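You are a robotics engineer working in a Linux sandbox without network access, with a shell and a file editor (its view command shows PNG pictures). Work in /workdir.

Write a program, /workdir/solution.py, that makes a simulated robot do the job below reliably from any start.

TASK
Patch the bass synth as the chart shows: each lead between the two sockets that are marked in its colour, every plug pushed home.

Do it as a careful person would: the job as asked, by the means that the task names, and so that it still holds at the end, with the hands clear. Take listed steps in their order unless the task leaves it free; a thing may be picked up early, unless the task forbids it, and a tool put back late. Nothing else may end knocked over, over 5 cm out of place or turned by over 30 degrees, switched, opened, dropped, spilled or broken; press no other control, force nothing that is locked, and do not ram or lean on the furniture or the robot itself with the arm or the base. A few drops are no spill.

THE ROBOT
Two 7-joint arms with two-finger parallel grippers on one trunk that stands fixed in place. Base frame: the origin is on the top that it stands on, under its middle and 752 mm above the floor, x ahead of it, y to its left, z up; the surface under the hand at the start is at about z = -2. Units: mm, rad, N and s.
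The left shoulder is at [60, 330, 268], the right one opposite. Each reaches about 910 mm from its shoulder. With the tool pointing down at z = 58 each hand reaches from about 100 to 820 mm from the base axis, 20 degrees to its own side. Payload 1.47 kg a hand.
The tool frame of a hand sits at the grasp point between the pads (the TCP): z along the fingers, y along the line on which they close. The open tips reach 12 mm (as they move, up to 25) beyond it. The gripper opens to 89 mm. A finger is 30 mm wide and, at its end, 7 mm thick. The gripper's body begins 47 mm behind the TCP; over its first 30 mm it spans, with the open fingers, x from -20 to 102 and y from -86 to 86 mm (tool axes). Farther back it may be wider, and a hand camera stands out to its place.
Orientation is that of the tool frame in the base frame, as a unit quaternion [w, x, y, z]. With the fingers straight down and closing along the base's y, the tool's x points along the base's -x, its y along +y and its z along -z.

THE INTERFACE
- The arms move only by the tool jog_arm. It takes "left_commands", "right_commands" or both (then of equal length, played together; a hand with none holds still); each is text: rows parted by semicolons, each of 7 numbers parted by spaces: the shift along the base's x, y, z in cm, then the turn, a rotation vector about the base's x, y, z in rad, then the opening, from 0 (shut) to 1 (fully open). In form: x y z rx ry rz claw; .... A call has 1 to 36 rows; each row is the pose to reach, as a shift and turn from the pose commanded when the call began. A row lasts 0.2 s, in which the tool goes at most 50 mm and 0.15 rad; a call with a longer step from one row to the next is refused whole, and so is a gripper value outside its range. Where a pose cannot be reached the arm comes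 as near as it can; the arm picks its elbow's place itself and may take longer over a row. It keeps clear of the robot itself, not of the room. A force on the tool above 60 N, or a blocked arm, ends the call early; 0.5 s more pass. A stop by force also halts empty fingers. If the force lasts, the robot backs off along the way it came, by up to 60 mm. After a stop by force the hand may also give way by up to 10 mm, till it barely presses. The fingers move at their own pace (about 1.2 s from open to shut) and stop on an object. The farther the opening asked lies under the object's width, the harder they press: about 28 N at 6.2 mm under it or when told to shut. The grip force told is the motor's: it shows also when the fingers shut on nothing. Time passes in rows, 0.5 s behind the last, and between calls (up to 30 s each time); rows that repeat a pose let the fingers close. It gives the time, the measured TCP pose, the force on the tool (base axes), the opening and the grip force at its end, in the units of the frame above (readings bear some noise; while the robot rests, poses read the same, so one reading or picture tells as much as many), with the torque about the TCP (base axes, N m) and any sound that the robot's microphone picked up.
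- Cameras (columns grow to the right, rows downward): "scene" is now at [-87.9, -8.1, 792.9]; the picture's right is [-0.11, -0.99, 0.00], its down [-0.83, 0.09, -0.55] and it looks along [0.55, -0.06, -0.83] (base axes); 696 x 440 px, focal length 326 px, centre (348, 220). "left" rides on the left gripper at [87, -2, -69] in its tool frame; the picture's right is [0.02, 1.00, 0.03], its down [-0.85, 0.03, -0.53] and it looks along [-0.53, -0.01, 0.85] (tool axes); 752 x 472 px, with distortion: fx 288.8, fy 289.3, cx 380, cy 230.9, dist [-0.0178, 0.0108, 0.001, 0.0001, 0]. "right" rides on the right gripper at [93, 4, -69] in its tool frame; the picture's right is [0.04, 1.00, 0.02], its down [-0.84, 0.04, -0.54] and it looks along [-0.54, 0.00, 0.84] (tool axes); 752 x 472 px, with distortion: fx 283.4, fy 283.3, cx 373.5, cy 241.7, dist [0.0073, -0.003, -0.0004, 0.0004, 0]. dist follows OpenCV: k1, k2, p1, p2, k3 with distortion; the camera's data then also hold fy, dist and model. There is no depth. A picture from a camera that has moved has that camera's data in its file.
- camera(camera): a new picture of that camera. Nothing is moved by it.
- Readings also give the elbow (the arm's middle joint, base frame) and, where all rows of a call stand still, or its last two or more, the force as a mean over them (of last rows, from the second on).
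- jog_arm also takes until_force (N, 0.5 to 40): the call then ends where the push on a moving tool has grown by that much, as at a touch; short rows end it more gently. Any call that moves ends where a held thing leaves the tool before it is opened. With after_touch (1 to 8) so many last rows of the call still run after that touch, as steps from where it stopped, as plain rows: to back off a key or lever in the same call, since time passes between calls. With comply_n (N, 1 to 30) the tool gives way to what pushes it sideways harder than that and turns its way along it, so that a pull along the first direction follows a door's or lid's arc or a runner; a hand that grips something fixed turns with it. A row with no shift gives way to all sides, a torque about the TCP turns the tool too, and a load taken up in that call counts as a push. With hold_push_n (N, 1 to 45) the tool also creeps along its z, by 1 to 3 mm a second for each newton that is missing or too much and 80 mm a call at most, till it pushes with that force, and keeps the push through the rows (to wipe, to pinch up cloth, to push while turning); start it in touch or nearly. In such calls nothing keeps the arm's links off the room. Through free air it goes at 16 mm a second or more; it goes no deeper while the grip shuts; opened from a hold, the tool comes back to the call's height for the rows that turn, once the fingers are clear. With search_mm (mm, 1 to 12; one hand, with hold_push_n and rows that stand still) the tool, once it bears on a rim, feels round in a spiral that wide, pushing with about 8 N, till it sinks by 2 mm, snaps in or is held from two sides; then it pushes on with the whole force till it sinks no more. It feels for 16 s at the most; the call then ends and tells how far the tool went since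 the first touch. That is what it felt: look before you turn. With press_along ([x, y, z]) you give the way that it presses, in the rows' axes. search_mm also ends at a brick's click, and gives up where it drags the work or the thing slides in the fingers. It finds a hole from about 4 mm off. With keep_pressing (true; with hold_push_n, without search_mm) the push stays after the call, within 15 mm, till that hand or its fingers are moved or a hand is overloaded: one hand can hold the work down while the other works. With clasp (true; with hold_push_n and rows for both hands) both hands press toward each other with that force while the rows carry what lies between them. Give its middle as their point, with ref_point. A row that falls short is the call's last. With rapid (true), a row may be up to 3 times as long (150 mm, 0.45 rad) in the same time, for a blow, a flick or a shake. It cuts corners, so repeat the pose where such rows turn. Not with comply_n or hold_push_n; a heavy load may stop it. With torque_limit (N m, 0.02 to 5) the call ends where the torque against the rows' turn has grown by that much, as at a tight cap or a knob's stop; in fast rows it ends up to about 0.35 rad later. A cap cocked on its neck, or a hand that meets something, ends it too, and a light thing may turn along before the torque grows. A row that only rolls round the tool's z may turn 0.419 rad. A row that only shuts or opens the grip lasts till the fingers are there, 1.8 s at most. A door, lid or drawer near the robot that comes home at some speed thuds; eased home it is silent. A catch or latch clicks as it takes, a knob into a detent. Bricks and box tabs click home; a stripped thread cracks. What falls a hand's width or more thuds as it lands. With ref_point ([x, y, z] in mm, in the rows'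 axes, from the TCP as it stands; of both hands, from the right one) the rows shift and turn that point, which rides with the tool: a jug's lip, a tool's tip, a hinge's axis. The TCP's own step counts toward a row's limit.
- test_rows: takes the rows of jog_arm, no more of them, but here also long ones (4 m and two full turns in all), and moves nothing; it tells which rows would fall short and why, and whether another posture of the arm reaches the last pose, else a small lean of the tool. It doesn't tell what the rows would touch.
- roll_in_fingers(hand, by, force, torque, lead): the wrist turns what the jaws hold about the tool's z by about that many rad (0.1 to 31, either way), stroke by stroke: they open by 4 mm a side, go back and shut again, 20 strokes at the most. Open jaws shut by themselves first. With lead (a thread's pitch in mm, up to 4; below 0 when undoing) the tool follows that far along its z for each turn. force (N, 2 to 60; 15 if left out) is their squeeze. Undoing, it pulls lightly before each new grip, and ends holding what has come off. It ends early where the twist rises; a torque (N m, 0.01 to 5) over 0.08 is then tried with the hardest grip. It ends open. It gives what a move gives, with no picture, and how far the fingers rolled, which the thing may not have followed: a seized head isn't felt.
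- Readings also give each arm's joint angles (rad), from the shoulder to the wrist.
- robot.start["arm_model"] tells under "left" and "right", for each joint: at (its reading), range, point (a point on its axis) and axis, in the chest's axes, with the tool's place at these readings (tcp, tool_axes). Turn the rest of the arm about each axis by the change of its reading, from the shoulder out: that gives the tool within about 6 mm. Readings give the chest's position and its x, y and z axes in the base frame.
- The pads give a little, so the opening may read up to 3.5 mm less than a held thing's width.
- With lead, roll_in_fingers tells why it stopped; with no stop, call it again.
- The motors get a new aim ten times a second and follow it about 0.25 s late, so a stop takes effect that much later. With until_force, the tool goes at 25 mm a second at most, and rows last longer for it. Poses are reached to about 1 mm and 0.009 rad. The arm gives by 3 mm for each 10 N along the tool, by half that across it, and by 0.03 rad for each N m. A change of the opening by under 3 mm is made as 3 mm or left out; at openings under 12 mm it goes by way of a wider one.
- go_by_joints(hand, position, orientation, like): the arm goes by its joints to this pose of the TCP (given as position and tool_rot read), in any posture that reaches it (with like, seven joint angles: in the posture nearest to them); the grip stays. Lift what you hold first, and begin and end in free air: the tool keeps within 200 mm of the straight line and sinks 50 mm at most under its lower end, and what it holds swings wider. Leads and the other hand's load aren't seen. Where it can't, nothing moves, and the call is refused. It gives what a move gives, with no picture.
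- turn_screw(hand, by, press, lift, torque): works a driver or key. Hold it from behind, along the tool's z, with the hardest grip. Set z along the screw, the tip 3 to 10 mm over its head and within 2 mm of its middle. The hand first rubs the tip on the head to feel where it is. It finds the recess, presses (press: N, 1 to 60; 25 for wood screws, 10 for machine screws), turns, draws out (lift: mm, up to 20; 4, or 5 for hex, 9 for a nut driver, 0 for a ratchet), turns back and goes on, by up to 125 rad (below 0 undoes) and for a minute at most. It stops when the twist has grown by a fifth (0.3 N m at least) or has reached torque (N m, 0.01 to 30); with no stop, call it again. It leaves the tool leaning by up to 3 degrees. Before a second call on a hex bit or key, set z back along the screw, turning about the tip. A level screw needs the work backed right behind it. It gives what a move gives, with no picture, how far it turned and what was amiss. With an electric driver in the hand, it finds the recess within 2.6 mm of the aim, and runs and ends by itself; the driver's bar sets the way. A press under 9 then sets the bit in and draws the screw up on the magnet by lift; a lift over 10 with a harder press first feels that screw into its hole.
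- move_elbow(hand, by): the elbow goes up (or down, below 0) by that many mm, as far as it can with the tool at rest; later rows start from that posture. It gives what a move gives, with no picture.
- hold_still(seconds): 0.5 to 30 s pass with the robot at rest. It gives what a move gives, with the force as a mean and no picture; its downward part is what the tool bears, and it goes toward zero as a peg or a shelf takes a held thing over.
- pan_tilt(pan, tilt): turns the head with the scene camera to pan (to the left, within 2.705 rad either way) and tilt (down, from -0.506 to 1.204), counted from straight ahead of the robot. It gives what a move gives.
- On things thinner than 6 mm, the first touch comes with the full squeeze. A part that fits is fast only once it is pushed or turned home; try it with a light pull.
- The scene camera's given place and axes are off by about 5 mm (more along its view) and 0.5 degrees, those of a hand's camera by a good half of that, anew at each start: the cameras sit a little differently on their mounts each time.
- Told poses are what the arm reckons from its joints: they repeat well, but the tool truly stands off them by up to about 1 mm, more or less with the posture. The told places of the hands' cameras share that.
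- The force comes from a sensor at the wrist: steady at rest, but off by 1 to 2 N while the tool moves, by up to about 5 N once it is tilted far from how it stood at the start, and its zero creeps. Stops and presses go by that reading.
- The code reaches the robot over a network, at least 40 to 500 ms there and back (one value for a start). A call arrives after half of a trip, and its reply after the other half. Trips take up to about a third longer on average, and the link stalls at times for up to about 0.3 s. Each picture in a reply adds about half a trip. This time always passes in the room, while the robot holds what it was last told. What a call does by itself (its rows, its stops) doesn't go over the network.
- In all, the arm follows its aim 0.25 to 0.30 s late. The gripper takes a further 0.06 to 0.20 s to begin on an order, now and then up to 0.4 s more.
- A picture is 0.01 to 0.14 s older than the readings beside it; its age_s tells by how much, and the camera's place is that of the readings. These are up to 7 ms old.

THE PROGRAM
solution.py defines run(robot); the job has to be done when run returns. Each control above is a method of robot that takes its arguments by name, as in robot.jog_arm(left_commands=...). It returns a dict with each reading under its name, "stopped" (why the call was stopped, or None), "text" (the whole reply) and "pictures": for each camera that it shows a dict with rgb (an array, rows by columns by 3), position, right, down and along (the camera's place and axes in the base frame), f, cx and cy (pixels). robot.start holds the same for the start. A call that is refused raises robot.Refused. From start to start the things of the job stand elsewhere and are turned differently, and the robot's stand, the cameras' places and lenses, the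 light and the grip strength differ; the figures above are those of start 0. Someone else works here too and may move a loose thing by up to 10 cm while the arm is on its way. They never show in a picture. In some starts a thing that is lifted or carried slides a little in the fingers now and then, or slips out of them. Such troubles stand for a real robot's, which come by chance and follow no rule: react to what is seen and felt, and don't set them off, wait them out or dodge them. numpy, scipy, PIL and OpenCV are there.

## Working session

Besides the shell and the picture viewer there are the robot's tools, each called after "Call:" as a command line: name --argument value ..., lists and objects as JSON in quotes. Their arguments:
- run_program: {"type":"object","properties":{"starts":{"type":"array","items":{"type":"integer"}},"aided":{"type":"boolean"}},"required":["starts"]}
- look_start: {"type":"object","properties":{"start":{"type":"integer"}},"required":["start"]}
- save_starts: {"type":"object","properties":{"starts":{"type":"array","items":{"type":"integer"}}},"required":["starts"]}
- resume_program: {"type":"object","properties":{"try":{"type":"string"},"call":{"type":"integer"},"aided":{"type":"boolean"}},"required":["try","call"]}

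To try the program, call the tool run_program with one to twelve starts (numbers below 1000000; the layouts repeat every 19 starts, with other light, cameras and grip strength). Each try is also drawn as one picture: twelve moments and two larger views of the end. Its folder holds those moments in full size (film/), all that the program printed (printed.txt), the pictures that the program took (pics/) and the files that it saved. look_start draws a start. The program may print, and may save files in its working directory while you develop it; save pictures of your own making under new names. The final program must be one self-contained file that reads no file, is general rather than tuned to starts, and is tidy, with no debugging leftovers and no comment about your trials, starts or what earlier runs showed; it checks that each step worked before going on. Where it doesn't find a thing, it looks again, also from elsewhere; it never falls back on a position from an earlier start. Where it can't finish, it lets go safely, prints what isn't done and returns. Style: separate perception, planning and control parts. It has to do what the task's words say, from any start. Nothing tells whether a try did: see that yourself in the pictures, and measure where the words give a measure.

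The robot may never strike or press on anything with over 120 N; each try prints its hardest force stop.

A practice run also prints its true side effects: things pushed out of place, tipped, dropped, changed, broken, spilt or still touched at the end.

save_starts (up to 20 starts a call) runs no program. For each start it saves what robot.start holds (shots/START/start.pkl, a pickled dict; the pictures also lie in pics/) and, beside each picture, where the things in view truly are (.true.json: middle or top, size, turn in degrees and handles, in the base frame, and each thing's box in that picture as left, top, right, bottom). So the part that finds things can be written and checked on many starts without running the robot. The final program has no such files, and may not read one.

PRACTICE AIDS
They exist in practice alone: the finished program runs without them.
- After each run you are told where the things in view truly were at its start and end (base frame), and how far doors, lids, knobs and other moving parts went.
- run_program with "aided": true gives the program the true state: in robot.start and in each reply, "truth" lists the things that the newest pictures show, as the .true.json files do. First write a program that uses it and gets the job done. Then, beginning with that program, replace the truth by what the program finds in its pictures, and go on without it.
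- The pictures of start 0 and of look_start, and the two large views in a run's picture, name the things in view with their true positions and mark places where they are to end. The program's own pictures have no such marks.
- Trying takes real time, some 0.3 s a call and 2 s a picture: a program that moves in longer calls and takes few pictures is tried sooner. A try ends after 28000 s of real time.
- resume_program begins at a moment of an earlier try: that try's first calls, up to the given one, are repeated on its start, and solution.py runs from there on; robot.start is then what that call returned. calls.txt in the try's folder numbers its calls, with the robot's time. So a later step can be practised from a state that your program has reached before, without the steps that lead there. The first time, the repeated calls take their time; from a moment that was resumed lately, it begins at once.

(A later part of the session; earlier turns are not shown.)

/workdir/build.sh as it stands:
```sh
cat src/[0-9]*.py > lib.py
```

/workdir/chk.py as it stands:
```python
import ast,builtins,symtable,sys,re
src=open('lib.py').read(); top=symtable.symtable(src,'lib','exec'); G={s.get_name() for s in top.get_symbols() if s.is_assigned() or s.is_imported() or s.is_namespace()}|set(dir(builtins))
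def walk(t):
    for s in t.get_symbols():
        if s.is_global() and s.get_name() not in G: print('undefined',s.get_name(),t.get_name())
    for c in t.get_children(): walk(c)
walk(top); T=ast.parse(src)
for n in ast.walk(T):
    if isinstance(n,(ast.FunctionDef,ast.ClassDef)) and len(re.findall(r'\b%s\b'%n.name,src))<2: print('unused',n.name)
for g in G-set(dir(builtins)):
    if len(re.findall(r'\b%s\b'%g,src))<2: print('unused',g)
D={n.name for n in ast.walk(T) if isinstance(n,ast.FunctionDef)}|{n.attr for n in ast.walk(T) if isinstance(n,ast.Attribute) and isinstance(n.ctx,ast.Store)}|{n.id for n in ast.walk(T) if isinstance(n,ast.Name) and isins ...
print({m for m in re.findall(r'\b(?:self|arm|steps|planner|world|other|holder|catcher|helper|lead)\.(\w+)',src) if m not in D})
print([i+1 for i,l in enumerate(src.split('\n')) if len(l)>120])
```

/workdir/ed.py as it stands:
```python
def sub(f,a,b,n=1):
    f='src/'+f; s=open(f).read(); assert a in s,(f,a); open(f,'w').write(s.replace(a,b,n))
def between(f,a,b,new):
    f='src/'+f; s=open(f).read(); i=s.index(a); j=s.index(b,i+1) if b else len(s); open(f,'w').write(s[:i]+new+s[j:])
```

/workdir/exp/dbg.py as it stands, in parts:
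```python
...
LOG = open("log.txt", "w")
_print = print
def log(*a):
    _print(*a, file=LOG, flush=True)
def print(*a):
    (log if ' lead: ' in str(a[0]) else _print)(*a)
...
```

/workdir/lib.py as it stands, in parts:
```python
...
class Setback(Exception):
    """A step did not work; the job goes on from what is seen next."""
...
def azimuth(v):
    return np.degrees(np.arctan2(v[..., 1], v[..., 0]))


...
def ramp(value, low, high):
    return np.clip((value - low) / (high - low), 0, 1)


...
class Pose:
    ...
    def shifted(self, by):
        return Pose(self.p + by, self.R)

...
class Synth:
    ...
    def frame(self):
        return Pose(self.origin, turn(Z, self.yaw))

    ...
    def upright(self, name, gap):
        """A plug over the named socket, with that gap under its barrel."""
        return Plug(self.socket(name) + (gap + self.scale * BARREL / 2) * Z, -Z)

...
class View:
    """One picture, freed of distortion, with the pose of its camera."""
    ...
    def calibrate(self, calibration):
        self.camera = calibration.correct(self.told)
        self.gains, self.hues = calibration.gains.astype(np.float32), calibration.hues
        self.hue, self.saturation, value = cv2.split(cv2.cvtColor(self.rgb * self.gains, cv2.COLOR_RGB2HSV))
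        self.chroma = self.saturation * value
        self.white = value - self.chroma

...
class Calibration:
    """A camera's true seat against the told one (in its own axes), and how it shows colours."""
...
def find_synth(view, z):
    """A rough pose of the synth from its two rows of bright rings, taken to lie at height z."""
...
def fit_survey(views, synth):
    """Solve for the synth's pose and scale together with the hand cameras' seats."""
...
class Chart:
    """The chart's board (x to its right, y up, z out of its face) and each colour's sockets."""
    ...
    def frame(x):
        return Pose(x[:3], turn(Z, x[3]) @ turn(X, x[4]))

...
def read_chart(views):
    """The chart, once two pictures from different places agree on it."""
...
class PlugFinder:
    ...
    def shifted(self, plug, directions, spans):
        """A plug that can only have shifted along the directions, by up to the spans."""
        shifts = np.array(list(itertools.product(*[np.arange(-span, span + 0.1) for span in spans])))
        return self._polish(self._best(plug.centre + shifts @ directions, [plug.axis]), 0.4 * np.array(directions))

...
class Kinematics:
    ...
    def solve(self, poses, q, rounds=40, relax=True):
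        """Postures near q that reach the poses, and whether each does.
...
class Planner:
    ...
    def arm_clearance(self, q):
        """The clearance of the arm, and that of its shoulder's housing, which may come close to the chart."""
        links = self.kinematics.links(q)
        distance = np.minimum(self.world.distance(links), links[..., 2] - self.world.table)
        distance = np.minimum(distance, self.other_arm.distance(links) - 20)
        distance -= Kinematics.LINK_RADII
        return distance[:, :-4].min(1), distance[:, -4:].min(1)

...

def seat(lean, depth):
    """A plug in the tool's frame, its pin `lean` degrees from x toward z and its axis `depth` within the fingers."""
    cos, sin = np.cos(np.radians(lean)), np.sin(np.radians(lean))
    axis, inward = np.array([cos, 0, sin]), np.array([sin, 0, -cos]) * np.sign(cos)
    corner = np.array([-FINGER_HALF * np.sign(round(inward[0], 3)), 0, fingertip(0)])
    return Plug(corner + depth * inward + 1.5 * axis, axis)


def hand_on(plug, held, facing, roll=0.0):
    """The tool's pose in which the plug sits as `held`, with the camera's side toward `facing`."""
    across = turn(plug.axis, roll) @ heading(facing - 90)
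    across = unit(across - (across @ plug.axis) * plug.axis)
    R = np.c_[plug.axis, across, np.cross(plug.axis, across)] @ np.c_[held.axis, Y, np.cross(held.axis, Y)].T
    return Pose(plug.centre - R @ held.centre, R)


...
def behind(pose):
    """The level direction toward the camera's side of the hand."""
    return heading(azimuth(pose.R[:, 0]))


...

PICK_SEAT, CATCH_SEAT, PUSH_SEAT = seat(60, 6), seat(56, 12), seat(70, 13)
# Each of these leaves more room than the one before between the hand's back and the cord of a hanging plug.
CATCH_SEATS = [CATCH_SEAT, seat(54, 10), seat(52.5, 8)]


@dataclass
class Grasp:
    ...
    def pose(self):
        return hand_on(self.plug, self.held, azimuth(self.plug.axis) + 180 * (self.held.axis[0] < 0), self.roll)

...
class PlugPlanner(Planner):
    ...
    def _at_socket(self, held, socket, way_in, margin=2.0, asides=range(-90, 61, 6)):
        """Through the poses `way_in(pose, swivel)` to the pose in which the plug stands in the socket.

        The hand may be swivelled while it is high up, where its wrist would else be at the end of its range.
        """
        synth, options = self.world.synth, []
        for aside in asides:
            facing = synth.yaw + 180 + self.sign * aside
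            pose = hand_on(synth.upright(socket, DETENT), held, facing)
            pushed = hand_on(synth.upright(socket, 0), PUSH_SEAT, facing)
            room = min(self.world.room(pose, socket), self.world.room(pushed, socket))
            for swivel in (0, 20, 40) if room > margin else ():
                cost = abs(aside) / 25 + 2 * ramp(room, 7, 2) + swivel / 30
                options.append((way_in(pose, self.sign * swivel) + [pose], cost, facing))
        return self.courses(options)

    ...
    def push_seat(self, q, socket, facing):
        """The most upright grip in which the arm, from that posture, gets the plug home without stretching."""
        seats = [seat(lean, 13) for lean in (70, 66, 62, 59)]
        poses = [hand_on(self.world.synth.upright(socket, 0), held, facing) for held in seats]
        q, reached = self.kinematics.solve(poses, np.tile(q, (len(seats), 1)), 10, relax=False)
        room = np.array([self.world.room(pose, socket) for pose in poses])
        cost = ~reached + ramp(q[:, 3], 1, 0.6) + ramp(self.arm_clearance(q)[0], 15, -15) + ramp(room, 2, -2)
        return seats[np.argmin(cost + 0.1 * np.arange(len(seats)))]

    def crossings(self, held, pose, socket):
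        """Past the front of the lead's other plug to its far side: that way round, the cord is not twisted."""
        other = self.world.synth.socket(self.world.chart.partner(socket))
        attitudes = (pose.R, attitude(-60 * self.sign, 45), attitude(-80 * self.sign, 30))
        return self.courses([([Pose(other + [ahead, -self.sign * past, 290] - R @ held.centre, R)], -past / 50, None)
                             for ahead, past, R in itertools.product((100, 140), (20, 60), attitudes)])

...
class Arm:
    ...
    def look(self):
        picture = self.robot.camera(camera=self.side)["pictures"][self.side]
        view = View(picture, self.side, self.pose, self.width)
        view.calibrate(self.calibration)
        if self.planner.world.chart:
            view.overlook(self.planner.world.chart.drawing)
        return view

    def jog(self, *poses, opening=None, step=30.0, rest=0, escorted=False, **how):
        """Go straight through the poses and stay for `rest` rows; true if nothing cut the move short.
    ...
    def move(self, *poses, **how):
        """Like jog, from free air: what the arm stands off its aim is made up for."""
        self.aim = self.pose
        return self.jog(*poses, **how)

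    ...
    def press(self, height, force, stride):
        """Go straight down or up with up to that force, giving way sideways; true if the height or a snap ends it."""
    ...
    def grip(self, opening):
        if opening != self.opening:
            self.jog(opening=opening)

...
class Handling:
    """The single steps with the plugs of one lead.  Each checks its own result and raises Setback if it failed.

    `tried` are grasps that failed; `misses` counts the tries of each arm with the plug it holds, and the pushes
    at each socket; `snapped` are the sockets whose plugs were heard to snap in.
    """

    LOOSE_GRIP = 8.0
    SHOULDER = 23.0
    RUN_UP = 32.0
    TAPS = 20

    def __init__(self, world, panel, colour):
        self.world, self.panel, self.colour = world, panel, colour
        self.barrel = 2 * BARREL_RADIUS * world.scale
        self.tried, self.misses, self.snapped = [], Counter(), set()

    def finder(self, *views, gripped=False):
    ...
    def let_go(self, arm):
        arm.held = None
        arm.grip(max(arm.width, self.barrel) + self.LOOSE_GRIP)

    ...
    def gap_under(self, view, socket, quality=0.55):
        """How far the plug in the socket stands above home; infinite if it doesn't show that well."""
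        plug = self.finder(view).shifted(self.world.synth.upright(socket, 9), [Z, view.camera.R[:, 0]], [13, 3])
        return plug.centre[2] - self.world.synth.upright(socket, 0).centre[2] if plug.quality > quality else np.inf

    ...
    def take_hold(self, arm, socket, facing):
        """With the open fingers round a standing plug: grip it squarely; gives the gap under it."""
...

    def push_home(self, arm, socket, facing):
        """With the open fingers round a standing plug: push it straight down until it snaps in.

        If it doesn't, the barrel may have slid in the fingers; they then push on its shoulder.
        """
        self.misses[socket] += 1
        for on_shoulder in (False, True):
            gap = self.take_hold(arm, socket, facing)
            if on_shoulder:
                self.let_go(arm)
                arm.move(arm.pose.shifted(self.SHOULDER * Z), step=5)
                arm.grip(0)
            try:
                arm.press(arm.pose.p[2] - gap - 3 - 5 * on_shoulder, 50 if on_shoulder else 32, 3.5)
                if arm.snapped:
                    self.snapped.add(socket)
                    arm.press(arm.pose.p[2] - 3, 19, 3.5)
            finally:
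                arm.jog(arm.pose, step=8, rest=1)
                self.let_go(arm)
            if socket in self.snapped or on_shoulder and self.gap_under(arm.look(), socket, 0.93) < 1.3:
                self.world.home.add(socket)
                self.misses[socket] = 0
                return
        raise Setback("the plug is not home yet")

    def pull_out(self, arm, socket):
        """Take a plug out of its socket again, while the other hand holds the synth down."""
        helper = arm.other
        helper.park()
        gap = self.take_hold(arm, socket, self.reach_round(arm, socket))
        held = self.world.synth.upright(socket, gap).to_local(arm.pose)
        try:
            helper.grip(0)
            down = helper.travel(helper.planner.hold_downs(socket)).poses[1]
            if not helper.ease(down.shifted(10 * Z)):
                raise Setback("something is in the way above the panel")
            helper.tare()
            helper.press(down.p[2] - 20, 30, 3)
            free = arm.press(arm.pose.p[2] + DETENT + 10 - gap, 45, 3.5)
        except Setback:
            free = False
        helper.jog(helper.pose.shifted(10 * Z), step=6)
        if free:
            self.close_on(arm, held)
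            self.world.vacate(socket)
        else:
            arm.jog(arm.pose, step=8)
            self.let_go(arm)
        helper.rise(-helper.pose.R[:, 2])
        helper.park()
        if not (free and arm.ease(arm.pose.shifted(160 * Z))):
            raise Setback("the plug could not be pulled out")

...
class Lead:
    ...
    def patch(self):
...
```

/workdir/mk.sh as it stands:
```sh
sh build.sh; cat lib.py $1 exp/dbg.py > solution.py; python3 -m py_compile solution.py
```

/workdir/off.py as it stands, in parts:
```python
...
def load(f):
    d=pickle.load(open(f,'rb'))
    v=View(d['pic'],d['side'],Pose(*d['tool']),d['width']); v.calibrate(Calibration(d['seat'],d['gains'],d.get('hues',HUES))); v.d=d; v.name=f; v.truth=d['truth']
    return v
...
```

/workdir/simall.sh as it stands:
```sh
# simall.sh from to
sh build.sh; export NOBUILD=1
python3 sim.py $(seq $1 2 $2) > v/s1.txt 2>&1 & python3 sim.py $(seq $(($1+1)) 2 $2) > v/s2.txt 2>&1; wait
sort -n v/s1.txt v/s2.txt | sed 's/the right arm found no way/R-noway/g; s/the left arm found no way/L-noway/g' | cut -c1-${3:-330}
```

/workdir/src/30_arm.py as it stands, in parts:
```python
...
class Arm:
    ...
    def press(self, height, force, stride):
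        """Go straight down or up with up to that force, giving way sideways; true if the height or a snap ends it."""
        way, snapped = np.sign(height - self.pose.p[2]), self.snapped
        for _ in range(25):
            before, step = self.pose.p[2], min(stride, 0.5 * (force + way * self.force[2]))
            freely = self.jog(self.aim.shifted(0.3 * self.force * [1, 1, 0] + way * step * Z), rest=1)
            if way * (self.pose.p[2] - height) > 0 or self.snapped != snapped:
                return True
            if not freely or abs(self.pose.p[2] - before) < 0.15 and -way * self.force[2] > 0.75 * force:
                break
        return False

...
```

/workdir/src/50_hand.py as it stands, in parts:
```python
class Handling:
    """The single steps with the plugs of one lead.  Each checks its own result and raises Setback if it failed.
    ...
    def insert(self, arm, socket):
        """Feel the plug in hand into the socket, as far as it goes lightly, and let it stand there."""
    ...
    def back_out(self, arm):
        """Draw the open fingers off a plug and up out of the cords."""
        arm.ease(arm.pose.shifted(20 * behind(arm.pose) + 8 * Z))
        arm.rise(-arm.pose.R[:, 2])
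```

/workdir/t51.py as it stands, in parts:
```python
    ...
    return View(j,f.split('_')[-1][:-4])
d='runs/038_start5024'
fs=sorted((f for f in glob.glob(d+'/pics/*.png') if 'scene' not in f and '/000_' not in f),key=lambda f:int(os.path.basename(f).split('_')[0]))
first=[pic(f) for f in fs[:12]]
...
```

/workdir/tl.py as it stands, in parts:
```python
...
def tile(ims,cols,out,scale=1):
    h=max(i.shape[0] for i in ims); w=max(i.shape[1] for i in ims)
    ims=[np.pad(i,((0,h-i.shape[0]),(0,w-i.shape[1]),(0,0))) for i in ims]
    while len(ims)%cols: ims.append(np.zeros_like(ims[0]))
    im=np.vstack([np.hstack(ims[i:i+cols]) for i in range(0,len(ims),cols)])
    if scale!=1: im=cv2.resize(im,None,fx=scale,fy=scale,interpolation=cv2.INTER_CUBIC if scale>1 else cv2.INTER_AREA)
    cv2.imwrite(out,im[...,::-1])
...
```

```bash
cd /workdir && cat > e.py <<'E'
from ed import *
sub('21_plan.py','''def seat(lean, depth):
    """A plug in the tool's frame, its pin `lean` degrees from x toward z and its axis `depth` within the fingers."""''','''def seat(lean, depth, jut=1.5):
    """A plug in the tool's frame, its pin `lean` degrees from x toward z and its axis `depth` within the fingers.

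    The middle of its barrel stands `jut` beyond the fingers' rear corner.
    """''')
sub('21_plan.py','depth * inward + 1.5 * axis','depth * inward + jut * axis')
sub('21_plan.py','''PICK_SEAT, CATCH_SEAT, PUSH_SEAT = seat(60, 6), seat(56, 12), seat(70, 13)
''','''PICK_SEAT, CATCH_SEAT = seat(60, 6), seat(56, 12)
''')
sub('21_plan.py','''CATCH_SEATS = [CATCH_SEAT, seat(54, 10), seat(52.5, 8)]
''','''CATCH_SEATS = [CATCH_SEAT, seat(54, 10), seat(52.5, 8)]
# In each of these, the fingertips still clear a cord on the panel when the plug is home.
PUSH_SEATS = [seat(lean, 13, 1.5 + (70 - lean) / 2.2) for lean in (70, 66, 62, 59)]
''')
sub('21_plan.py','PUSH_SEAT, facing)','PUSH_SEATS[0], facing)')
between('21_plan.py','        seats = [seat(lean, 13) for lean in (70, 66, 62, 59)]','    def crossings','''        poses = [hand_on(self.world.synth.upright(socket, 0), held, facing) for held in PUSH_SEATS]
        q, reached = self.kinematics.solve(poses, np.tile(q, (len(poses), 1)), 10, relax=False)
        room = np.array([self.world.room(pose, socket) for pose in poses])
        cost = ~reached + ramp(q[:, 3], 1, 0.6) + ramp(self.arm_clearance(q)[0], 15, -15) + ramp(room, 2, -2)
        return PUSH_SEATS[np.argmin(cost + 0.1 * np.arange(len(poses)))]

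''')
between('50_hand.py','    def push_home(','    def pull_out(','''    def push_down(self, arm, socket, travel, force):
        """Push the plug in the fingers down to its stop and let go; true if the hand did not spring back."""
        try:
            arm.press(arm.pose.p[2] - travel, force, 3.5)
            if arm.snapped:
                self.snapped.add(socket)
                arm.press(arm.pose.p[2] - 3, np.clip(arm.force[2] + 4, 19, 27), 3.5)
        finally:
            deepest = arm.pose
            arm.jog(deepest, step=8, rest=1)
            rebound = arm.pose.p[2] - deepest.p[2]
            self.let_go(arm)
        return rebound < 0.35

    def push_home(self, arm, socket, facing):
        """With the open fingers round a standing plug: push it straight down until it snaps in and stays down.

        If it doesn't, the fingers may have slid on the barrel or come to bear on a cord; they then push on the
        plug's shoulder.
        """
        self.misses[socket] += 1
        firm = self.push_down(arm, socket, self.take_hold(arm, socket, facing) + 3, 32)
        if not (firm and socket in self.snapped) or self.HOME_GAP < self.gap_under(arm.look(), socket, 0.93) < np.inf:
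            gap = self.take_hold(arm, socket, facing)
            self.let_go(arm)
            arm.move(arm.pose.shifted(self.SHOULDER * Z), step=5)
            arm.grip(0)
            self.push_down(arm, socket, gap + 14, 32 if socket in self.snapped else 50)
            if socket not in self.snapped and self.gap_under(arm.look(), socket, 0.93) > self.HOME_GAP:
                raise Setback("the plug is not home yet")
        self.world.home.add(socket)
        self.misses[socket] = 0

''')
sub('50_hand.py','''    SHOULDER = 23.0
''','''    HOME_GAP = 1.3
    SHOULDER = 23.0
''')
E
cat ed.py; python3 e.py; sh build.sh; python3 chk.py; awk 'length>120' lib.py; diff lib.py lib_037.py; grep -B22 -A4 '^#593 ' runs/018_start381/log.txt | cut -c1-150; grep -B2 "gap_under.*= \(2.71\|4.26\|4.63\)" runs/01[67]*/log.txt | cut -c1-150; grep -n "PUSH_SEAT\|push_home\|snap" sim.py sim2.py | cut -c1-200
```

```text
def sub(f,a,b,n=1):
    f='src/'+f; s=open(f).read(); assert a in s,(f,a); open(f,'w').write(s.replace(a,b,n))
def between(f,a,b,new):
    f='src/'+f; s=open(f).read(); i=s.index(a); j=s.index(b,i+1) if b else len(s); open(f,'w').write(s[:i]+new+s[j:])
set()
[]
1093,1097c1093,1094
< def seat(lean, depth, jut=1.5):
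<     """A plug in the tool's frame, its pin `lean` degrees from x toward z and its axis `depth` within the fingers.
< 
<     The middle of its barrel stands `jut` beyond the fingers' rear corner.
<     """
---
> def seat(lean, depth):
>     """A plug in the tool's frame, its pin `lean` degrees from x toward z and its axis `depth` within the fingers."""
1101c1098
<     return Plug(corner + depth * inward + jut * axis, axis)
---
>     return Plug(corner + depth * inward + 1.5 * axis, axis)
1160c1157
< PICK_SEAT, CATCH_SEAT = seat(60, 6), seat(56, 12)
---
> PICK_SEAT, CATCH_SEAT, PUSH_SEAT = seat(60, 6), seat(56, 12), seat(70, 13)
1163,1164d1159
< # In each of these, the fingertips still clear a cord on the panel when the plug is home.
< PUSH_SEATS = [seat(lean, 13, 1.5 + (70 - lean) / 2.2) for lean in (70, 66, 62, 59)]
1236c1231
<             pushed = hand_on(synth.upright(socket, 0), PUSH_SEATS[0], facing)
---
>             pushed = hand_on(synth.upright(socket, 0), PUSH_SEAT, facing)
1266,1267c1261,1263
<         poses = [hand_on(self.world.synth.upright(socket, 0), held, facing) for held in PUSH_SEATS]
<         q, reached = self.kinematics.solve(poses, np.tile(q, (len(poses), 1)), 10, relax=False)
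---
>         seats = [seat(lean, 13) for lean in (70, 66, 62, 59)]
>         poses = [hand_on(self.world.synth.upright(socket, 0), held, facing) for held in seats]
>         q, reached = self.kinematics.solve(poses, np.tile(q, (len(seats), 1)), 10, relax=False)
1270c1266
<         return PUSH_SEATS[np.argmin(cost + 0.1 * np.arange(len(poses)))]
---
>         return seats[np.argmin(cost + 0.1 * np.arange(len(seats)))]
1623d1618
<     HOME_GAP = 1.3
1906,1919d1900
<     def push_down(self, arm, socket, travel, force):
<         """Push the plug in the fingers down to its stop and let go; true if the hand did not spring back."""
<         try:
<             arm.press(arm.pose.p[2] - travel, force, 3.5)
<             if arm.snapped:
<                 self.snapped.add(socket)
<                 arm.press(arm.pose.p[2] - 3, np.clip(arm.force[2] + 4, 19, 27), 3.5)
<         finally:
<             deepest = arm.pose
<             arm.jog(deepest, step=8, rest=1)
<             rebound = arm.pose.p[2] - deepest.p[2]
<             self.let_go(arm)
<         return rebound < 0.35
< 
1921c1902
<         """With the open fingers round a standing plug: push it straight down until it snaps in and stays down.
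---
>         """With the open fingers round a standing plug: push it straight down until it snaps in.
1923,1924c1904
<         If it doesn't, the fingers may have slid on the barrel or come to bear on a cord; they then push on the
<         plug's shoulder.
---
>         If it doesn't, the barrel may have slid in the fingers; they then push on its shoulder.
1927,1928c1907
<         firm = self.push_down(arm, socket, self.take_hold(arm, socket, facing) + 3, 32)
<         if not (firm and socket in self.snapped) or self.HOME_GAP < self.gap_under(arm.look(), socket, 0.93) < np.inf:
---
>         for on_shoulder in (False, True):
1930,1937c1909,1925
<             self.let_go(arm)
<             arm.move(arm.pose.shifted(self.SHOULDER * Z), step=5)
<             arm.grip(0)
<             self.push_down(arm, socket, gap + 14, 32 if socket in self.snapped else 50)
<             if socket not in self.snapped and self.gap_under(arm.look(), socket, 0.93) > self.HOME_GAP:
<                 raise Setback("the plug is not home yet")
<         self.world.home.add(socket)
<         self.misses[socket] = 0
---
>             if on_shoulder:
>                 self.let_go(arm)
>                 arm.move(arm.pose.shifted(self.SHOULDER * Z), step=5)
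>                 arm.grip(0)
>             try:
>                 arm.press(arm.pose.p[2] - gap - 3 - 5 * on_shoulder, 50 if on_shoulder else 32, 3.5)
>                 if arm.snapped:
>                     self.snapped.add(socket)
>                     arm.press(arm.pose.p[2] - 3, 19, 3.5)
>             finally:
>                 arm.jog(arm.pose, step=8, rest=1)
>                 self.let_go(arm)
>             if socket in self.snapped or on_shoulder and self.gap_under(arm.look(), socket, 0.93) < 1.3:
>                 self.world.home.add(socket)
>                 self.misses[socket] = 0
>                 return
>         raise Setback("the plug is not home yet")
#575 1221.0 r take_hold<push_home [564.2, 147.4, 97.8] F [-1.0, -0.3, -0.3] w 21.6   
   pic v0576_take_hold 1221.0
   > shifted [2.9 0. ] q0.67
   > gap_under  [1 6] = 11.94
#577 1223.1 r grip<take_hold<push_home [564.6, 147.2, 98.2] F [-0.9, -0.4, -0.3] w 13.6   
#578 1224.3 r push_home [564.6, 147.2, 98.2] F [-0.8, -0.5, -0.2] w 13.6   
#579 1225.9 r grip<let_go<push_home [564.6, 147.2, 98.1] F [-1.1, -0.3, -0.3] w 21.6   
#580 1226.9 r take_hold<push_home [564.6, 147.2, 98.2] F [-1.0, -0.3, -0.3] w 21.6   
   pic v0581_take_hold 1226.9
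   > shifted [ 3.  -0.7] q0.68
   > gap_under  [1 6] = 12.03
#582 1228.7 r grip<take_hold<push_home [565.9, 147.0, 98.2] F [-0.1, -1.3, 0.4] w 13.6   
#583 1229.8 r grip<let_go<push_home [565.4, 147.5, 97.8] F [-0.9, -0.2, -0.2] w 21.6   
#584 1231.6 r push_home [565.2, 147.3, 120.7] F [-0.8, -0.5, -0.4] w 21.6   
#585 1233.2 r grip<push_home [565.2, 147.6, 120.9] F [-0.6, 0.2, -0.3] w 6.8   
#586 1234.4 r press<push_home [565.4, 148.0, 121.0] F [-1.9, -1.3, 3.7] w 6.8   
#587 1235.6 r press<push_home [565.3, 147.6, 119.6] F [-2.3, -1.3, 6.2] w 6.8   
#588 1236.7 r press<push_home [565.2, 147.7, 115.3] F [-1.1, -1.0, 4.6] w 6.8   
#589 1237.9 r press<push_home [565.3, 147.6, 111.8] F [-1.3, -0.7, 5.0] w 6.8   
#590 1239.1 r press<push_home [565.1, 147.6, 109.5] F [-2.1, -1.2, 7.2] w 6.8   ['heard: snap']
#591 1240.3 r press<push_home [565.1, 147.8, 109.5] F [-4.0, -3.0, 11.7] w 6.8   
#592 1241.5 r press<push_home [565.0, 147.7, 109.5] F [-3.5, -2.6, 14.8] w 6.8   
#593 1242.9 r push_home [564.9, 147.5, 109.5] F [-0.9, -0.2, 0.1] w 6.8   
#594 1244.3 r grip<let_go<push_home [564.9, 147.5, 109.4] F [-1.0, -0.3, -0.2] w 22.0   
#595 1245.9 r back_out [545.0, 150.5, 117.7] F [-1.1, 0.0, -0.4] w 22.0  {'until_force': 4.0} 
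#596 1253.9 r rise [482.0, 160.4, 286.6] F [-1.1, -0.3, -0.2] w 22.0 M [0.03, -0.18, 0.03]  {'until_force': 4.0} 
#597 1255.6 r swing<travel<park [531.3, -258.5, 351.6] F [-0.9, -0.3, -0.6] w 22.0 q [ 0.2 -0.1  0.1  1.8 -0.3  1.4 -1.7] dq 0.11  
runs/016_start8/log.txt-   pic v0637_push_home 1464.8
runs/016_start8/log.txt-   > shifted [-6.3  0.4] q0.90
runs/016_start8/log.txt:   > gap_under  [0 3] = 2.71
--
runs/017_start191/log.txt-   > gap_under  [0 2] = 7.02
runs/017_start191/log.txt-   > shifted [-4.4 -0.7] q0.56
runs/017_start191/log.txt:   > gap_under  [0 2] = 4.63
--
runs/017_start191/log.txt-   > gap_under  [1 4] = None
runs/017_start191/log.txt-   > shifted [-4.4 -0.7] q0.81
runs/017_start191/log.txt:   > gap_under  [1 4] = 4.63
--
runs/017_start196/log.txt-   > gap_under  [0 1] = 5.60
runs/017_start196/log.txt-   > shifted [-6.3  0.1] q0.86
runs/017_start196/log.txt:   > gap_under  [1 1] = 2.71
--
runs/017_start198/log.txt-   pic v0956_push_home 2432.5
runs/017_start198/log.txt-   > shifted [-4.7 -0.1] q0.58
runs/017_start198/log.txt:   > gap_under  [1 6] = 4.26
--
runs/017_start202/log.txt-   pic v0197_push_home 450.7
runs/017_start202/log.txt-   > shifted [-4.4 -0.1] q0.84
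runs/017_start202/log.txt:   > gap_under  [1 1] = 4.63
--
runs/017_start202/log.txt-   > gap_under  [0 4] = 4.09
runs/017_start202/log.txt-   > shifted [-4.7  0.1] q0.90
runs/017_start202/log.txt:   > gap_under  [0 4] = 4.26
--
runs/017_start203/log.txt-   > gap_under  [0 2] = 2.92
runs/017_start203/log.txt-   > shifted [-4.7 -0. ] q0.72
runs/017_start203/log.txt:   > gap_under  [0 2] = 4.26
--
runs/017_start208/log.txt-   > gap_under  [0 1] = 3.02
runs/017_start208/log.txt-   > shifted [-4.7  0.2] q0.70
runs/017_start208/log.txt:   > gap_under  [0 1] = 4.26
--
runs/017_start208/log.txt-   > gap_under  [1 5] = None
runs/017_start208/log.txt-   > shifted [-6.3  0.1] q0.91
runs/017_start208/log.txt:   > gap_under  [0 5] = 2.71
sim.py:96:def push_home(s,arm,socket,facing):
sim.py:98:Handling.push_home=push_home; Handling.gap_under=lambda s,v,k:0.
```

```bash
cd /workdir && sed -i 's/self.push_down(arm, socket, gap + 14,/self.push_down(arm, socket, gap + 8,/' src/50_hand.py && sed -i 's/Handling.gap_under=lambda s,v,k:0\./Handling.gap_under=lambda s,v,k,q=0:0./' sim.py && sh build.sh && cat > t54.py <<'E'
import os; os.environ['NOBUILD']='1'
from off import *
def pic(f):
    j=json.load(open(f[:-3]+'json')); j['rgb']=cv2.imread(f)[...,::-1]
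    return View(j,f.split('_')[-1][:-4])
d='runs/038_start5024'
fs=sorted((f for f in glob.glob(d+'/pics/*.png') if 'scene' not in f and '/000_' not in f),key=lambda f:int(os.path.basename(f).split('_')[0]))
first=[pic(f) for f in fs[:12]]
synth,cal=fit_survey(first[2:],next(filter(None,(find_synth(v,62) for v in first[2:]))))
for v in first: v.calibrate(cal[v.side])
c=read_chart(first[:3])
D=dict(synth=(synth.origin,synth.yaw,synth.scale),chart=(c.frame.p,c.frame.R,c.pitch,c.patch),cal={k:(v.seat,v.gains,v.hues) for k,v in cal.items()})
src='''
def patch_synth(robot, arms, w):
    import pickle
    D=pickle.loads(%r)
    w.synth=Synth(*D['synth']); w.chart=Chart(Pose(*D['chart'][:2]),*D['chart'][2:]); w.table=w.synth.origin[2]-62*w.scale
    w.filled={s for c,p in w.chart.patch.items() if c!='red' for s in p}
    for a in arms: a.calibration=Calibration(*D['cal'][a.side]); a.opening=a.width
    if OLD: PUSH_SEATS[:]=[seat(l,13) for l in (70,66,62,59)]
    PUSH_SEATS[:]=PUSH_SEATS[2:]
    H=Handling(w,None,'blue'); arm=arms[0]
    H.push_home(arm,(0,5),azimuth(behind(arm.pose))); H.back_out(arm)
    LOG.flush(); _print(open('log.txt').read())
    return ['(test only)']
'''%pickle.dumps(D)
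open('exp/e16.py','w').write('\nOLD=1'+src); open('exp/e17.py','w').write('\nOLD=0'+src)
E
python3 t54.py && sh mk.sh exp/e16.py && (cd /tmp && python3 -c "import sys; sys.path.insert(0,'/workdir'); import solution; print('ok')")
```

```text
ok
```

Call:
resume_program --try "038_start5024" --call 613

```text
start 5024: the program ran to its end; ended at 1332 s after 40 calls; force stops 0; side effects: none; picture: runs/040_start5024/film.png
truly, at the start (base frame, mm): red patch lead middle [549.0, -287.0, 3.0]; red jack plug middle [420.0, -290.0, 6.0], turned -101.0 degrees; red jack plug middle [428.0, -249.0, 6.0], turned -102.0 degrees; yellow patch lead middle [575.0, -89.0, 3.0]; yellow jack plug middle [447.0, -98.0, 6.0], turned -98.0 degrees; yellow jack plug middle [453.0, -57.0, 6.0], turned -100.0 degrees; green patch lead middle [543.0, -166.0, 3.0]; green jack plug middle [416.0, -186.0, 6.0], turned -93.0 degrees; green jack plug middle [419.0, -144.0, 6.0], turned -95.0 degrees; blue patch lead middle [368.0, 547.0, 2.0]; blue jack plug middle [373.0, 419.0, 6.0], turned -9.0 degrees; blue jack plug middle [331.0, 425.0, 6.0], turned -12.0 degrees; orange patch lead middle [417.0, 537.0, 5.0]; orange jack plug middle [452.0, 414.0, 6.0], turned 4.0 degrees; orange jack plug middle [412.0, 411.0, 6.0], turned 4.0 degrees; purple patch lead middle [622.0, 493.0, 3.0]
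truly, at the end (base frame, mm): red patch lead middle [549.0, -287.0, 3.0]; red jack plug middle [420.0, -290.0, 6.0], turned -101.0 degrees; red jack plug middle [428.0, -249.0, 6.0], turned -102.0 degrees; yellow patch lead middle [527.0, 43.0, 180.0]; yellow jack plug middle [512.0, 106.0, 64.0], turned -64.0 degrees; yellow jack plug middle [501.0, 30.0, 64.0], turned 52.0 degrees; green patch lead middle [542.0, 128.0, 161.0]; green jack plug middle [457.0, 114.0, 64.0], turned 31.0 degrees; green jack plug middle [523.0, 182.0, 64.0], turned -66.0 degrees; blue patch lead middle [504.0, 272.0, 181.0]; blue jack plug middle [534.0, 258.0, 64.0], turned -85.0 degrees; blue jack plug middle [473.0, 228.0, 64.0], turned -55.0 degrees; orange patch lead middle [470.0, 223.0, 108.0]; orange jack plug middle [528.0, 220.0, 64.0], turned -96.0 degrees; orange jack plug middle [468.0, 190.0, 64.0], turned 8.0 degrees; purple patch lead middle [506.0, 126.0, 117.0]
_home [460.9, 230.6, 90.6] F [6.8, -2.2, 13.0] w 13.3   
#12 1289.3 l press<push_down<push_home [460.9, 230.6, 90.2] F [-5.6, 0.2, 34.6] w 13.3   
#13 1290.4 l press<push_down<push_home [460.8, 230.6, 90.6] F [6.3, -2.4, 12.9] w 13.3   
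#14 1291.5 l press<push_down<push_home [460.9, 230.6, 90.3] F [-5.6, 1.4, 32.6] w 13.3   
#15 1292.6 l press<push_down<push_home [460.9, 230.6, 90.6] F [4.4, -1.7, 14.8] w 13.3   
#16 1293.7 l press<push_down<push_home [460.9, 230.6, 90.3] F [-3.0, -0.1, 31.9] w 13.3   
#17 1294.7 l press<push_down<push_home [460.8, 230.6, 90.4] F [4.1, -1.8, 17.9] w 13.3   
#18 1295.8 l press<push_down<push_home [460.9, 230.6, 90.2] F [-2.7, -0.5, 32.4] w 13.3   
#19 1296.9 l press<push_down<push_home [460.8, 230.6, 90.2] F [1.8, -1.3, 22.6] w 13.3   
#20 1298.2 l push_down<push_home [460.6, 230.6, 91.2] F [-0.7, -0.7, 7.9] w 13.3   
#21 1300.7 l grip<let_go<push_down [460.8, 230.4, 91.9] F [1.3, -2.1, 2.2] w 21.3   
#22 1302.1 l take_hold<push_home [462.0, 230.1, 99.4] F [0.5, -1.0, -0.2] w 21.3   
   pic v0023_take_hold 1302.1
   > shifted [-7.4  0.3] q0.99
   > gap_under  [0 5] = 1.60
#24 1303.7 l take_hold<push_home [462.3, 230.5, 92.0] F [0.2, -0.7, 3.4] w 21.3   
#25 1305.0 l grip<take_hold<push_home [462.8, 231.0, 91.7] F [1.0, 0.2, 3.4] w 13.7   
#26 1306.4 l grip<let_go<push_home [462.8, 230.2, 91.8] F [0.9, -1.7, 2.8] w 22.4   
#27 1308.0 l push_home [461.9, 230.0, 113.3] F [0.7, -1.0, -0.3] w 22.4   
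#28 1309.5 l grip<push_home [462.1, 230.0, 113.1] F [1.1, -0.6, -0.4] w 7.6   
#29 1310.6 l press<push_down<push_home [462.3, 230.1, 112.5] F [-0.6, 0.3, 4.3] w 7.6   
#30 1311.7 l press<push_down<push_home [462.3, 230.3, 111.4] F [-2.7, 0.4, 10.1] w 7.6   
#31 1312.8 l press<push_down<push_home [462.4, 230.4, 111.3] F [-4.7, 1.4, 17.5] w 7.6   
#32 1313.8 l press<push_down<push_home [462.4, 230.5, 111.3] F [-5.0, 0.9, 22.2] w 7.6   
#33 1314.9 l press<push_down<push_home [462.2, 230.8, 111.1] F [-4.6, 0.7, 28.3] w 7.6   
#34 1316.2 l press<push_down<push_home [462.1, 230.8, 111.0] F [-6.3, 2.0, 34.9] w 7.6   
#35 1317.7 l push_down<push_home [461.9, 231.1, 111.0] F [2.0, -0.9, 1.3] w 7.6   
#36 1319.4 l grip<let_go<push_down [461.8, 231.2, 110.9] F [1.0, -1.2, -0.2] w 21.3   
#37 1320.9 l back_out [442.0, 236.1, 118.0] F [0.4, -1.1, -0.2] w 21.3  {'until_force': 4.0} 
#38 1328.0 l rise [363.5, 256.8, 255.6] F [0.9, -1.2, -0.4] w 21.3 M [0.17, 0.13, 0.08]  {'until_force': 4.0} 

Not patched: (test only).
real 168 s, cpu 1 s, 127 MB
```

```bash
cd /workdir && python3 - <<'E'
import glob,re,collections
C=collections.Counter()
for f in sorted(glob.glob('runs/0[23]*/log.txt')+glob.glob('runs/018*/log.txt')):
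    L=[l for l in open(f) if l[0]=='#']
    for l,n in zip(L,L[1:]):
        for who,lim in (('press<feel_for_hole',3.5),('press<sink',15)):
            if who in l and ' F [' in l:
                F=eval(re.findall(r'\[[-\d., ]+\]',l)[1])[2]; C[who]+=1
                if F>lim+5 and who in n: C[who,'over and went on']+=1
print(C)
E
cat > e.py <<'E'
from ed import *
sub('30_arm.py','''            if not freely or abs(self.pose.p[2] - before) < 0.15 and -way * self.force[2] > 0.75 * force:
''','''            stalled = abs(self.pose.p[2] - before) < 0.15
            if not freely or -way * self.force[2] > (0.75 * force if stalled else force + 5):
''')
E
python3 e.py; sh mk.sh exp/e17.py && (cd /tmp && python3 -c "import sys; sys.path.insert(0,'/workdir'); import solution; print('ok')"); head -16 runs/040_start5024/log.txt
```

```text
Counter({'press<feel_for_hole': 5106, 'press<sink': 2300})
ok
#1 1278.0 l take_hold<push_home [461.8, 230.2, 101.0] F [0.8, -0.6, -0.3] w 21.3   
   pic v0002_take_hold 1278.0
   > shifted [1.9 0.6] q0.99
   > gap_under  [0 5] = 10.87
#3 1279.6 l grip<take_hold<push_home [461.7, 230.3, 100.9] F [0.6, -0.9, -0.1] w 13.7   
#4 1280.7 l press<push_down<push_home [461.5, 230.5, 99.4] F [-1.3, -0.3, 4.8] w 13.3   
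#5 1281.7 l press<push_down<push_home [461.4, 230.6, 97.5] F [-2.9, 0.8, 8.1] w 13.3   
#6 1282.8 l press<push_down<push_home [461.2, 230.7, 94.6] F [-1.4, 0.8, 7.6] w 13.3   
#7 1283.9 l press<push_down<push_home [461.2, 230.6, 92.2] F [0.2, -1.1, 9.0] w 13.3   
#8 1285.0 l press<push_down<push_home [461.0, 230.6, 90.9] F [-3.6, 1.2, 22.6] w 13.3   ['heard: snap']
#9 1286.1 l press<push_down<push_home [460.9, 230.6, 90.6] F [-1.5, 1.0, 25.2] w 13.3   
#10 1287.2 l press<push_down<push_home [460.9, 230.7, 90.4] F [-3.6, -0.2, 32.0] w 13.3   
#11 1288.2 l press<push_down<push_home [460.9, 230.6, 90.6] F [6.8, -2.2, 13.0] w 13.3   
#12 1289.3 l press<push_down<push_home [460.9, 230.6, 90.2] F [-5.6, 0.2, 34.6] w 13.3   
#13 1290.4 l press<push_down<push_home [460.8, 230.6, 90.6] F [6.3, -2.4, 12.9] w 13.3   
#14 1291.5 l press<push_down<push_home [460.9, 230.6, 90.3] F [-5.6, 1.4, 32.6] w 13.3   
```

Call:
resume_program --try "038_start5024" --call 613

```text
start 5024: the program ran to its end; ended at 1302 s after 16 calls; force stops 0; side effects: none; picture: runs/041_start5024/film.png
truly, at the start (base frame, mm): red patch lead middle [549.0, -287.0, 3.0]; red jack plug middle [420.0, -290.0, 6.0], turned -101.0 degrees; red jack plug middle [428.0, -249.0, 6.0], turned -102.0 degrees; yellow patch lead middle [575.0, -89.0, 3.0]; yellow jack plug middle [447.0, -98.0, 6.0], turned -98.0 degrees; yellow jack plug middle [453.0, -57.0, 6.0], turned -100.0 degrees; green patch lead middle [543.0, -166.0, 3.0]; green jack plug middle [416.0, -186.0, 6.0], turned -93.0 degrees; green jack plug middle [419.0, -144.0, 6.0], turned -95.0 degrees; blue patch lead middle [368.0, 547.0, 2.0]; blue jack plug middle [373.0, 419.0, 6.0], turned -9.0 degrees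; blue jack plug middle [331.0, 425.0, 6.0], turned -12.0 degrees; orange patch lead middle [417.0, 537.0, 5.0]; orange jack plug middle [452.0, 414.0, 6.0], turned 4.0 degrees; orange jack plug middle [412.0, 411.0, 6.0], turned 4.0 degrees; purple patch lead middle [622.0, 493.0, 3.0]
truly, at the end (base frame, mm): red patch lead middle [549.0, -287.0, 3.0]; red jack plug middle [420.0, -290.0, 6.0], turned -101.0 degrees; red jack plug middle [428.0, -249.0, 6.0], turned -102.0 degrees; yellow patch lead middle [527.0, 43.0, 180.0]; yellow jack plug middle [512.0, 106.0, 64.0], turned -64.0 degrees; yellow jack plug middle [501.0, 30.0, 64.0], turned 51.0 degrees; green patch lead middle [542.0, 128.0, 160.0]; green jack plug middle [457.0, 114.0, 64.0], turned 31.0 degrees; green jack plug middle [523.0, 182.0, 64.0], turned -66.0 degrees; blue patch lead middle [506.0, 270.0, 183.0]; blue jack plug middle [534.0, 258.0, 64.0], turned -85.0 degrees; blue jack plug middle [473.0, 228.0, 64.0], turned -57.0 degrees; orange patch lead middle [470.0, 223.0, 108.0]; orange jack plug middle [528.0, 220.0, 64.0], turned -97.0 degrees; orange jack plug middle [468.0, 190.0, 64.0], turned 8.0 degrees; purple patch lead middle [506.0, 126.0, 117.0]
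#1 1278.2 l take_hold<push_home [461.8, 230.4, 104.6] F [1.0, -0.9, 0.0] w 21.3   
   pic v0002_take_hold 1278.2
   > shifted [2.  0.6] q1.00
   > gap_under  [0 5] = 11.01
#3 1279.8 l grip<take_hold<push_home [462.2, 230.7, 104.5] F [1.7, -1.4, -0.1] w 13.3   
#4 1280.8 l press<push_down<push_home [462.4, 230.5, 103.3] F [-0.7, -0.2, 3.8] w 13.3   
#5 1281.9 l press<push_down<push_home [462.2, 230.7, 100.4] F [0.0, 0.8, 5.6] w 13.3   
#6 1283.0 l press<push_down<push_home [462.3, 230.5, 97.5] F [-0.5, 0.2, 5.6] w 13.3   
#7 1284.1 l press<push_down<push_home [462.1, 230.8, 93.7] F [0.8, -1.3, 5.2] w 13.3   ['heard: snap']
#8 1285.2 l press<push_down<push_home [462.0, 230.8, 93.3] F [-0.1, -0.4, 10.8] w 13.3   
#9 1286.3 l press<push_down<push_home [461.7, 230.9, 93.2] F [-7.6, 3.0, 27.6] w 13.3   
#10 1287.6 l push_down<push_home [461.6, 230.8, 93.2] F [2.2, -0.9, 0.2] w 13.3   
#11 1289.2 l grip<let_go<push_down [461.6, 230.6, 93.2] F [0.8, -1.4, 0.7] w 21.3   
   pic v0012_push_home 1289.2
   > shifted [-9.2  0.5] q1.00
   > gap_under  [0 5] 0.93 = -0.22
#13 1291.0 l back_out [442.0, 235.5, 101.2] F [0.7, -0.8, -0.4] w 21.3  {'until_force': 4.0} 
#14 1298.5 l rise [362.1, 256.3, 248.8] F [0.8, -0.9, -0.6] w 21.3 M [0.13, 0.12, 0.06]  {'until_force': 4.0} 

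Not patched: (test only).
real 78 s, cpu 1 s, 127 MB
```

```bash
cd /workdir && sh simall.sh 0 18 120; sh build.sh; python3 chk.py; awk 'length>120' lib.py; cp lib.py solution.py; cp lib.py lib_042.py; rm -rf src_old11; cp -r src src_old11; (cd /tmp && python3 -c "import sys; sys.path.insert(0,'/workdir'); import solution; print('ok')"); grep -c "pickle\|open(" solution.py
```

```text
0 OK 325c 1121s cpu10 109MB
1 OK 327c 1121s cpu12 116MB
2 OK 352c 1185s cpu11 110MB y:setdown(v-123 u232 end u232)=-1@set_down r:setdown(v-86 u370 end u370)=-1@set_down
3 OK 331c 1131s cpu14 116MB
4 OK 349c 1205s cpu14 120MB y:hand=-3@come_down y:setdown(v-64 u237 end u237)=-1@set_down
5 OK 331c 1142s cpu11 116MB
6 OK 333c 1160s cpu12 120MB
7 OK 326c 1150s cpu12 116MB
8 OK 314c 1120s cpu12 127MB p:housing=-6@back_out
9 OK 319c 1112s cpu12 120MB
10 OK 329c 1130s cpu14 127MB
11 OK 315c 1113s cpu18 136MB
12 OK 325c 1144s cpu15 127MB
13 OK 319c 1079s cpu13 136MB
14 OK 319c 1101s cpu13 127MB
15 OK 325c 1096s cpu14 136MB
16 OK 326c 1134s cpu16 132MB [red:L-noway@hand_over]x1
17 OK 341c 1177s cpu12 136MB y:setdown(v-114 u263 end u263)=-1@set_down
18 OK 326c 1132s cpu11 132MB
set()
[]
ok
0
```

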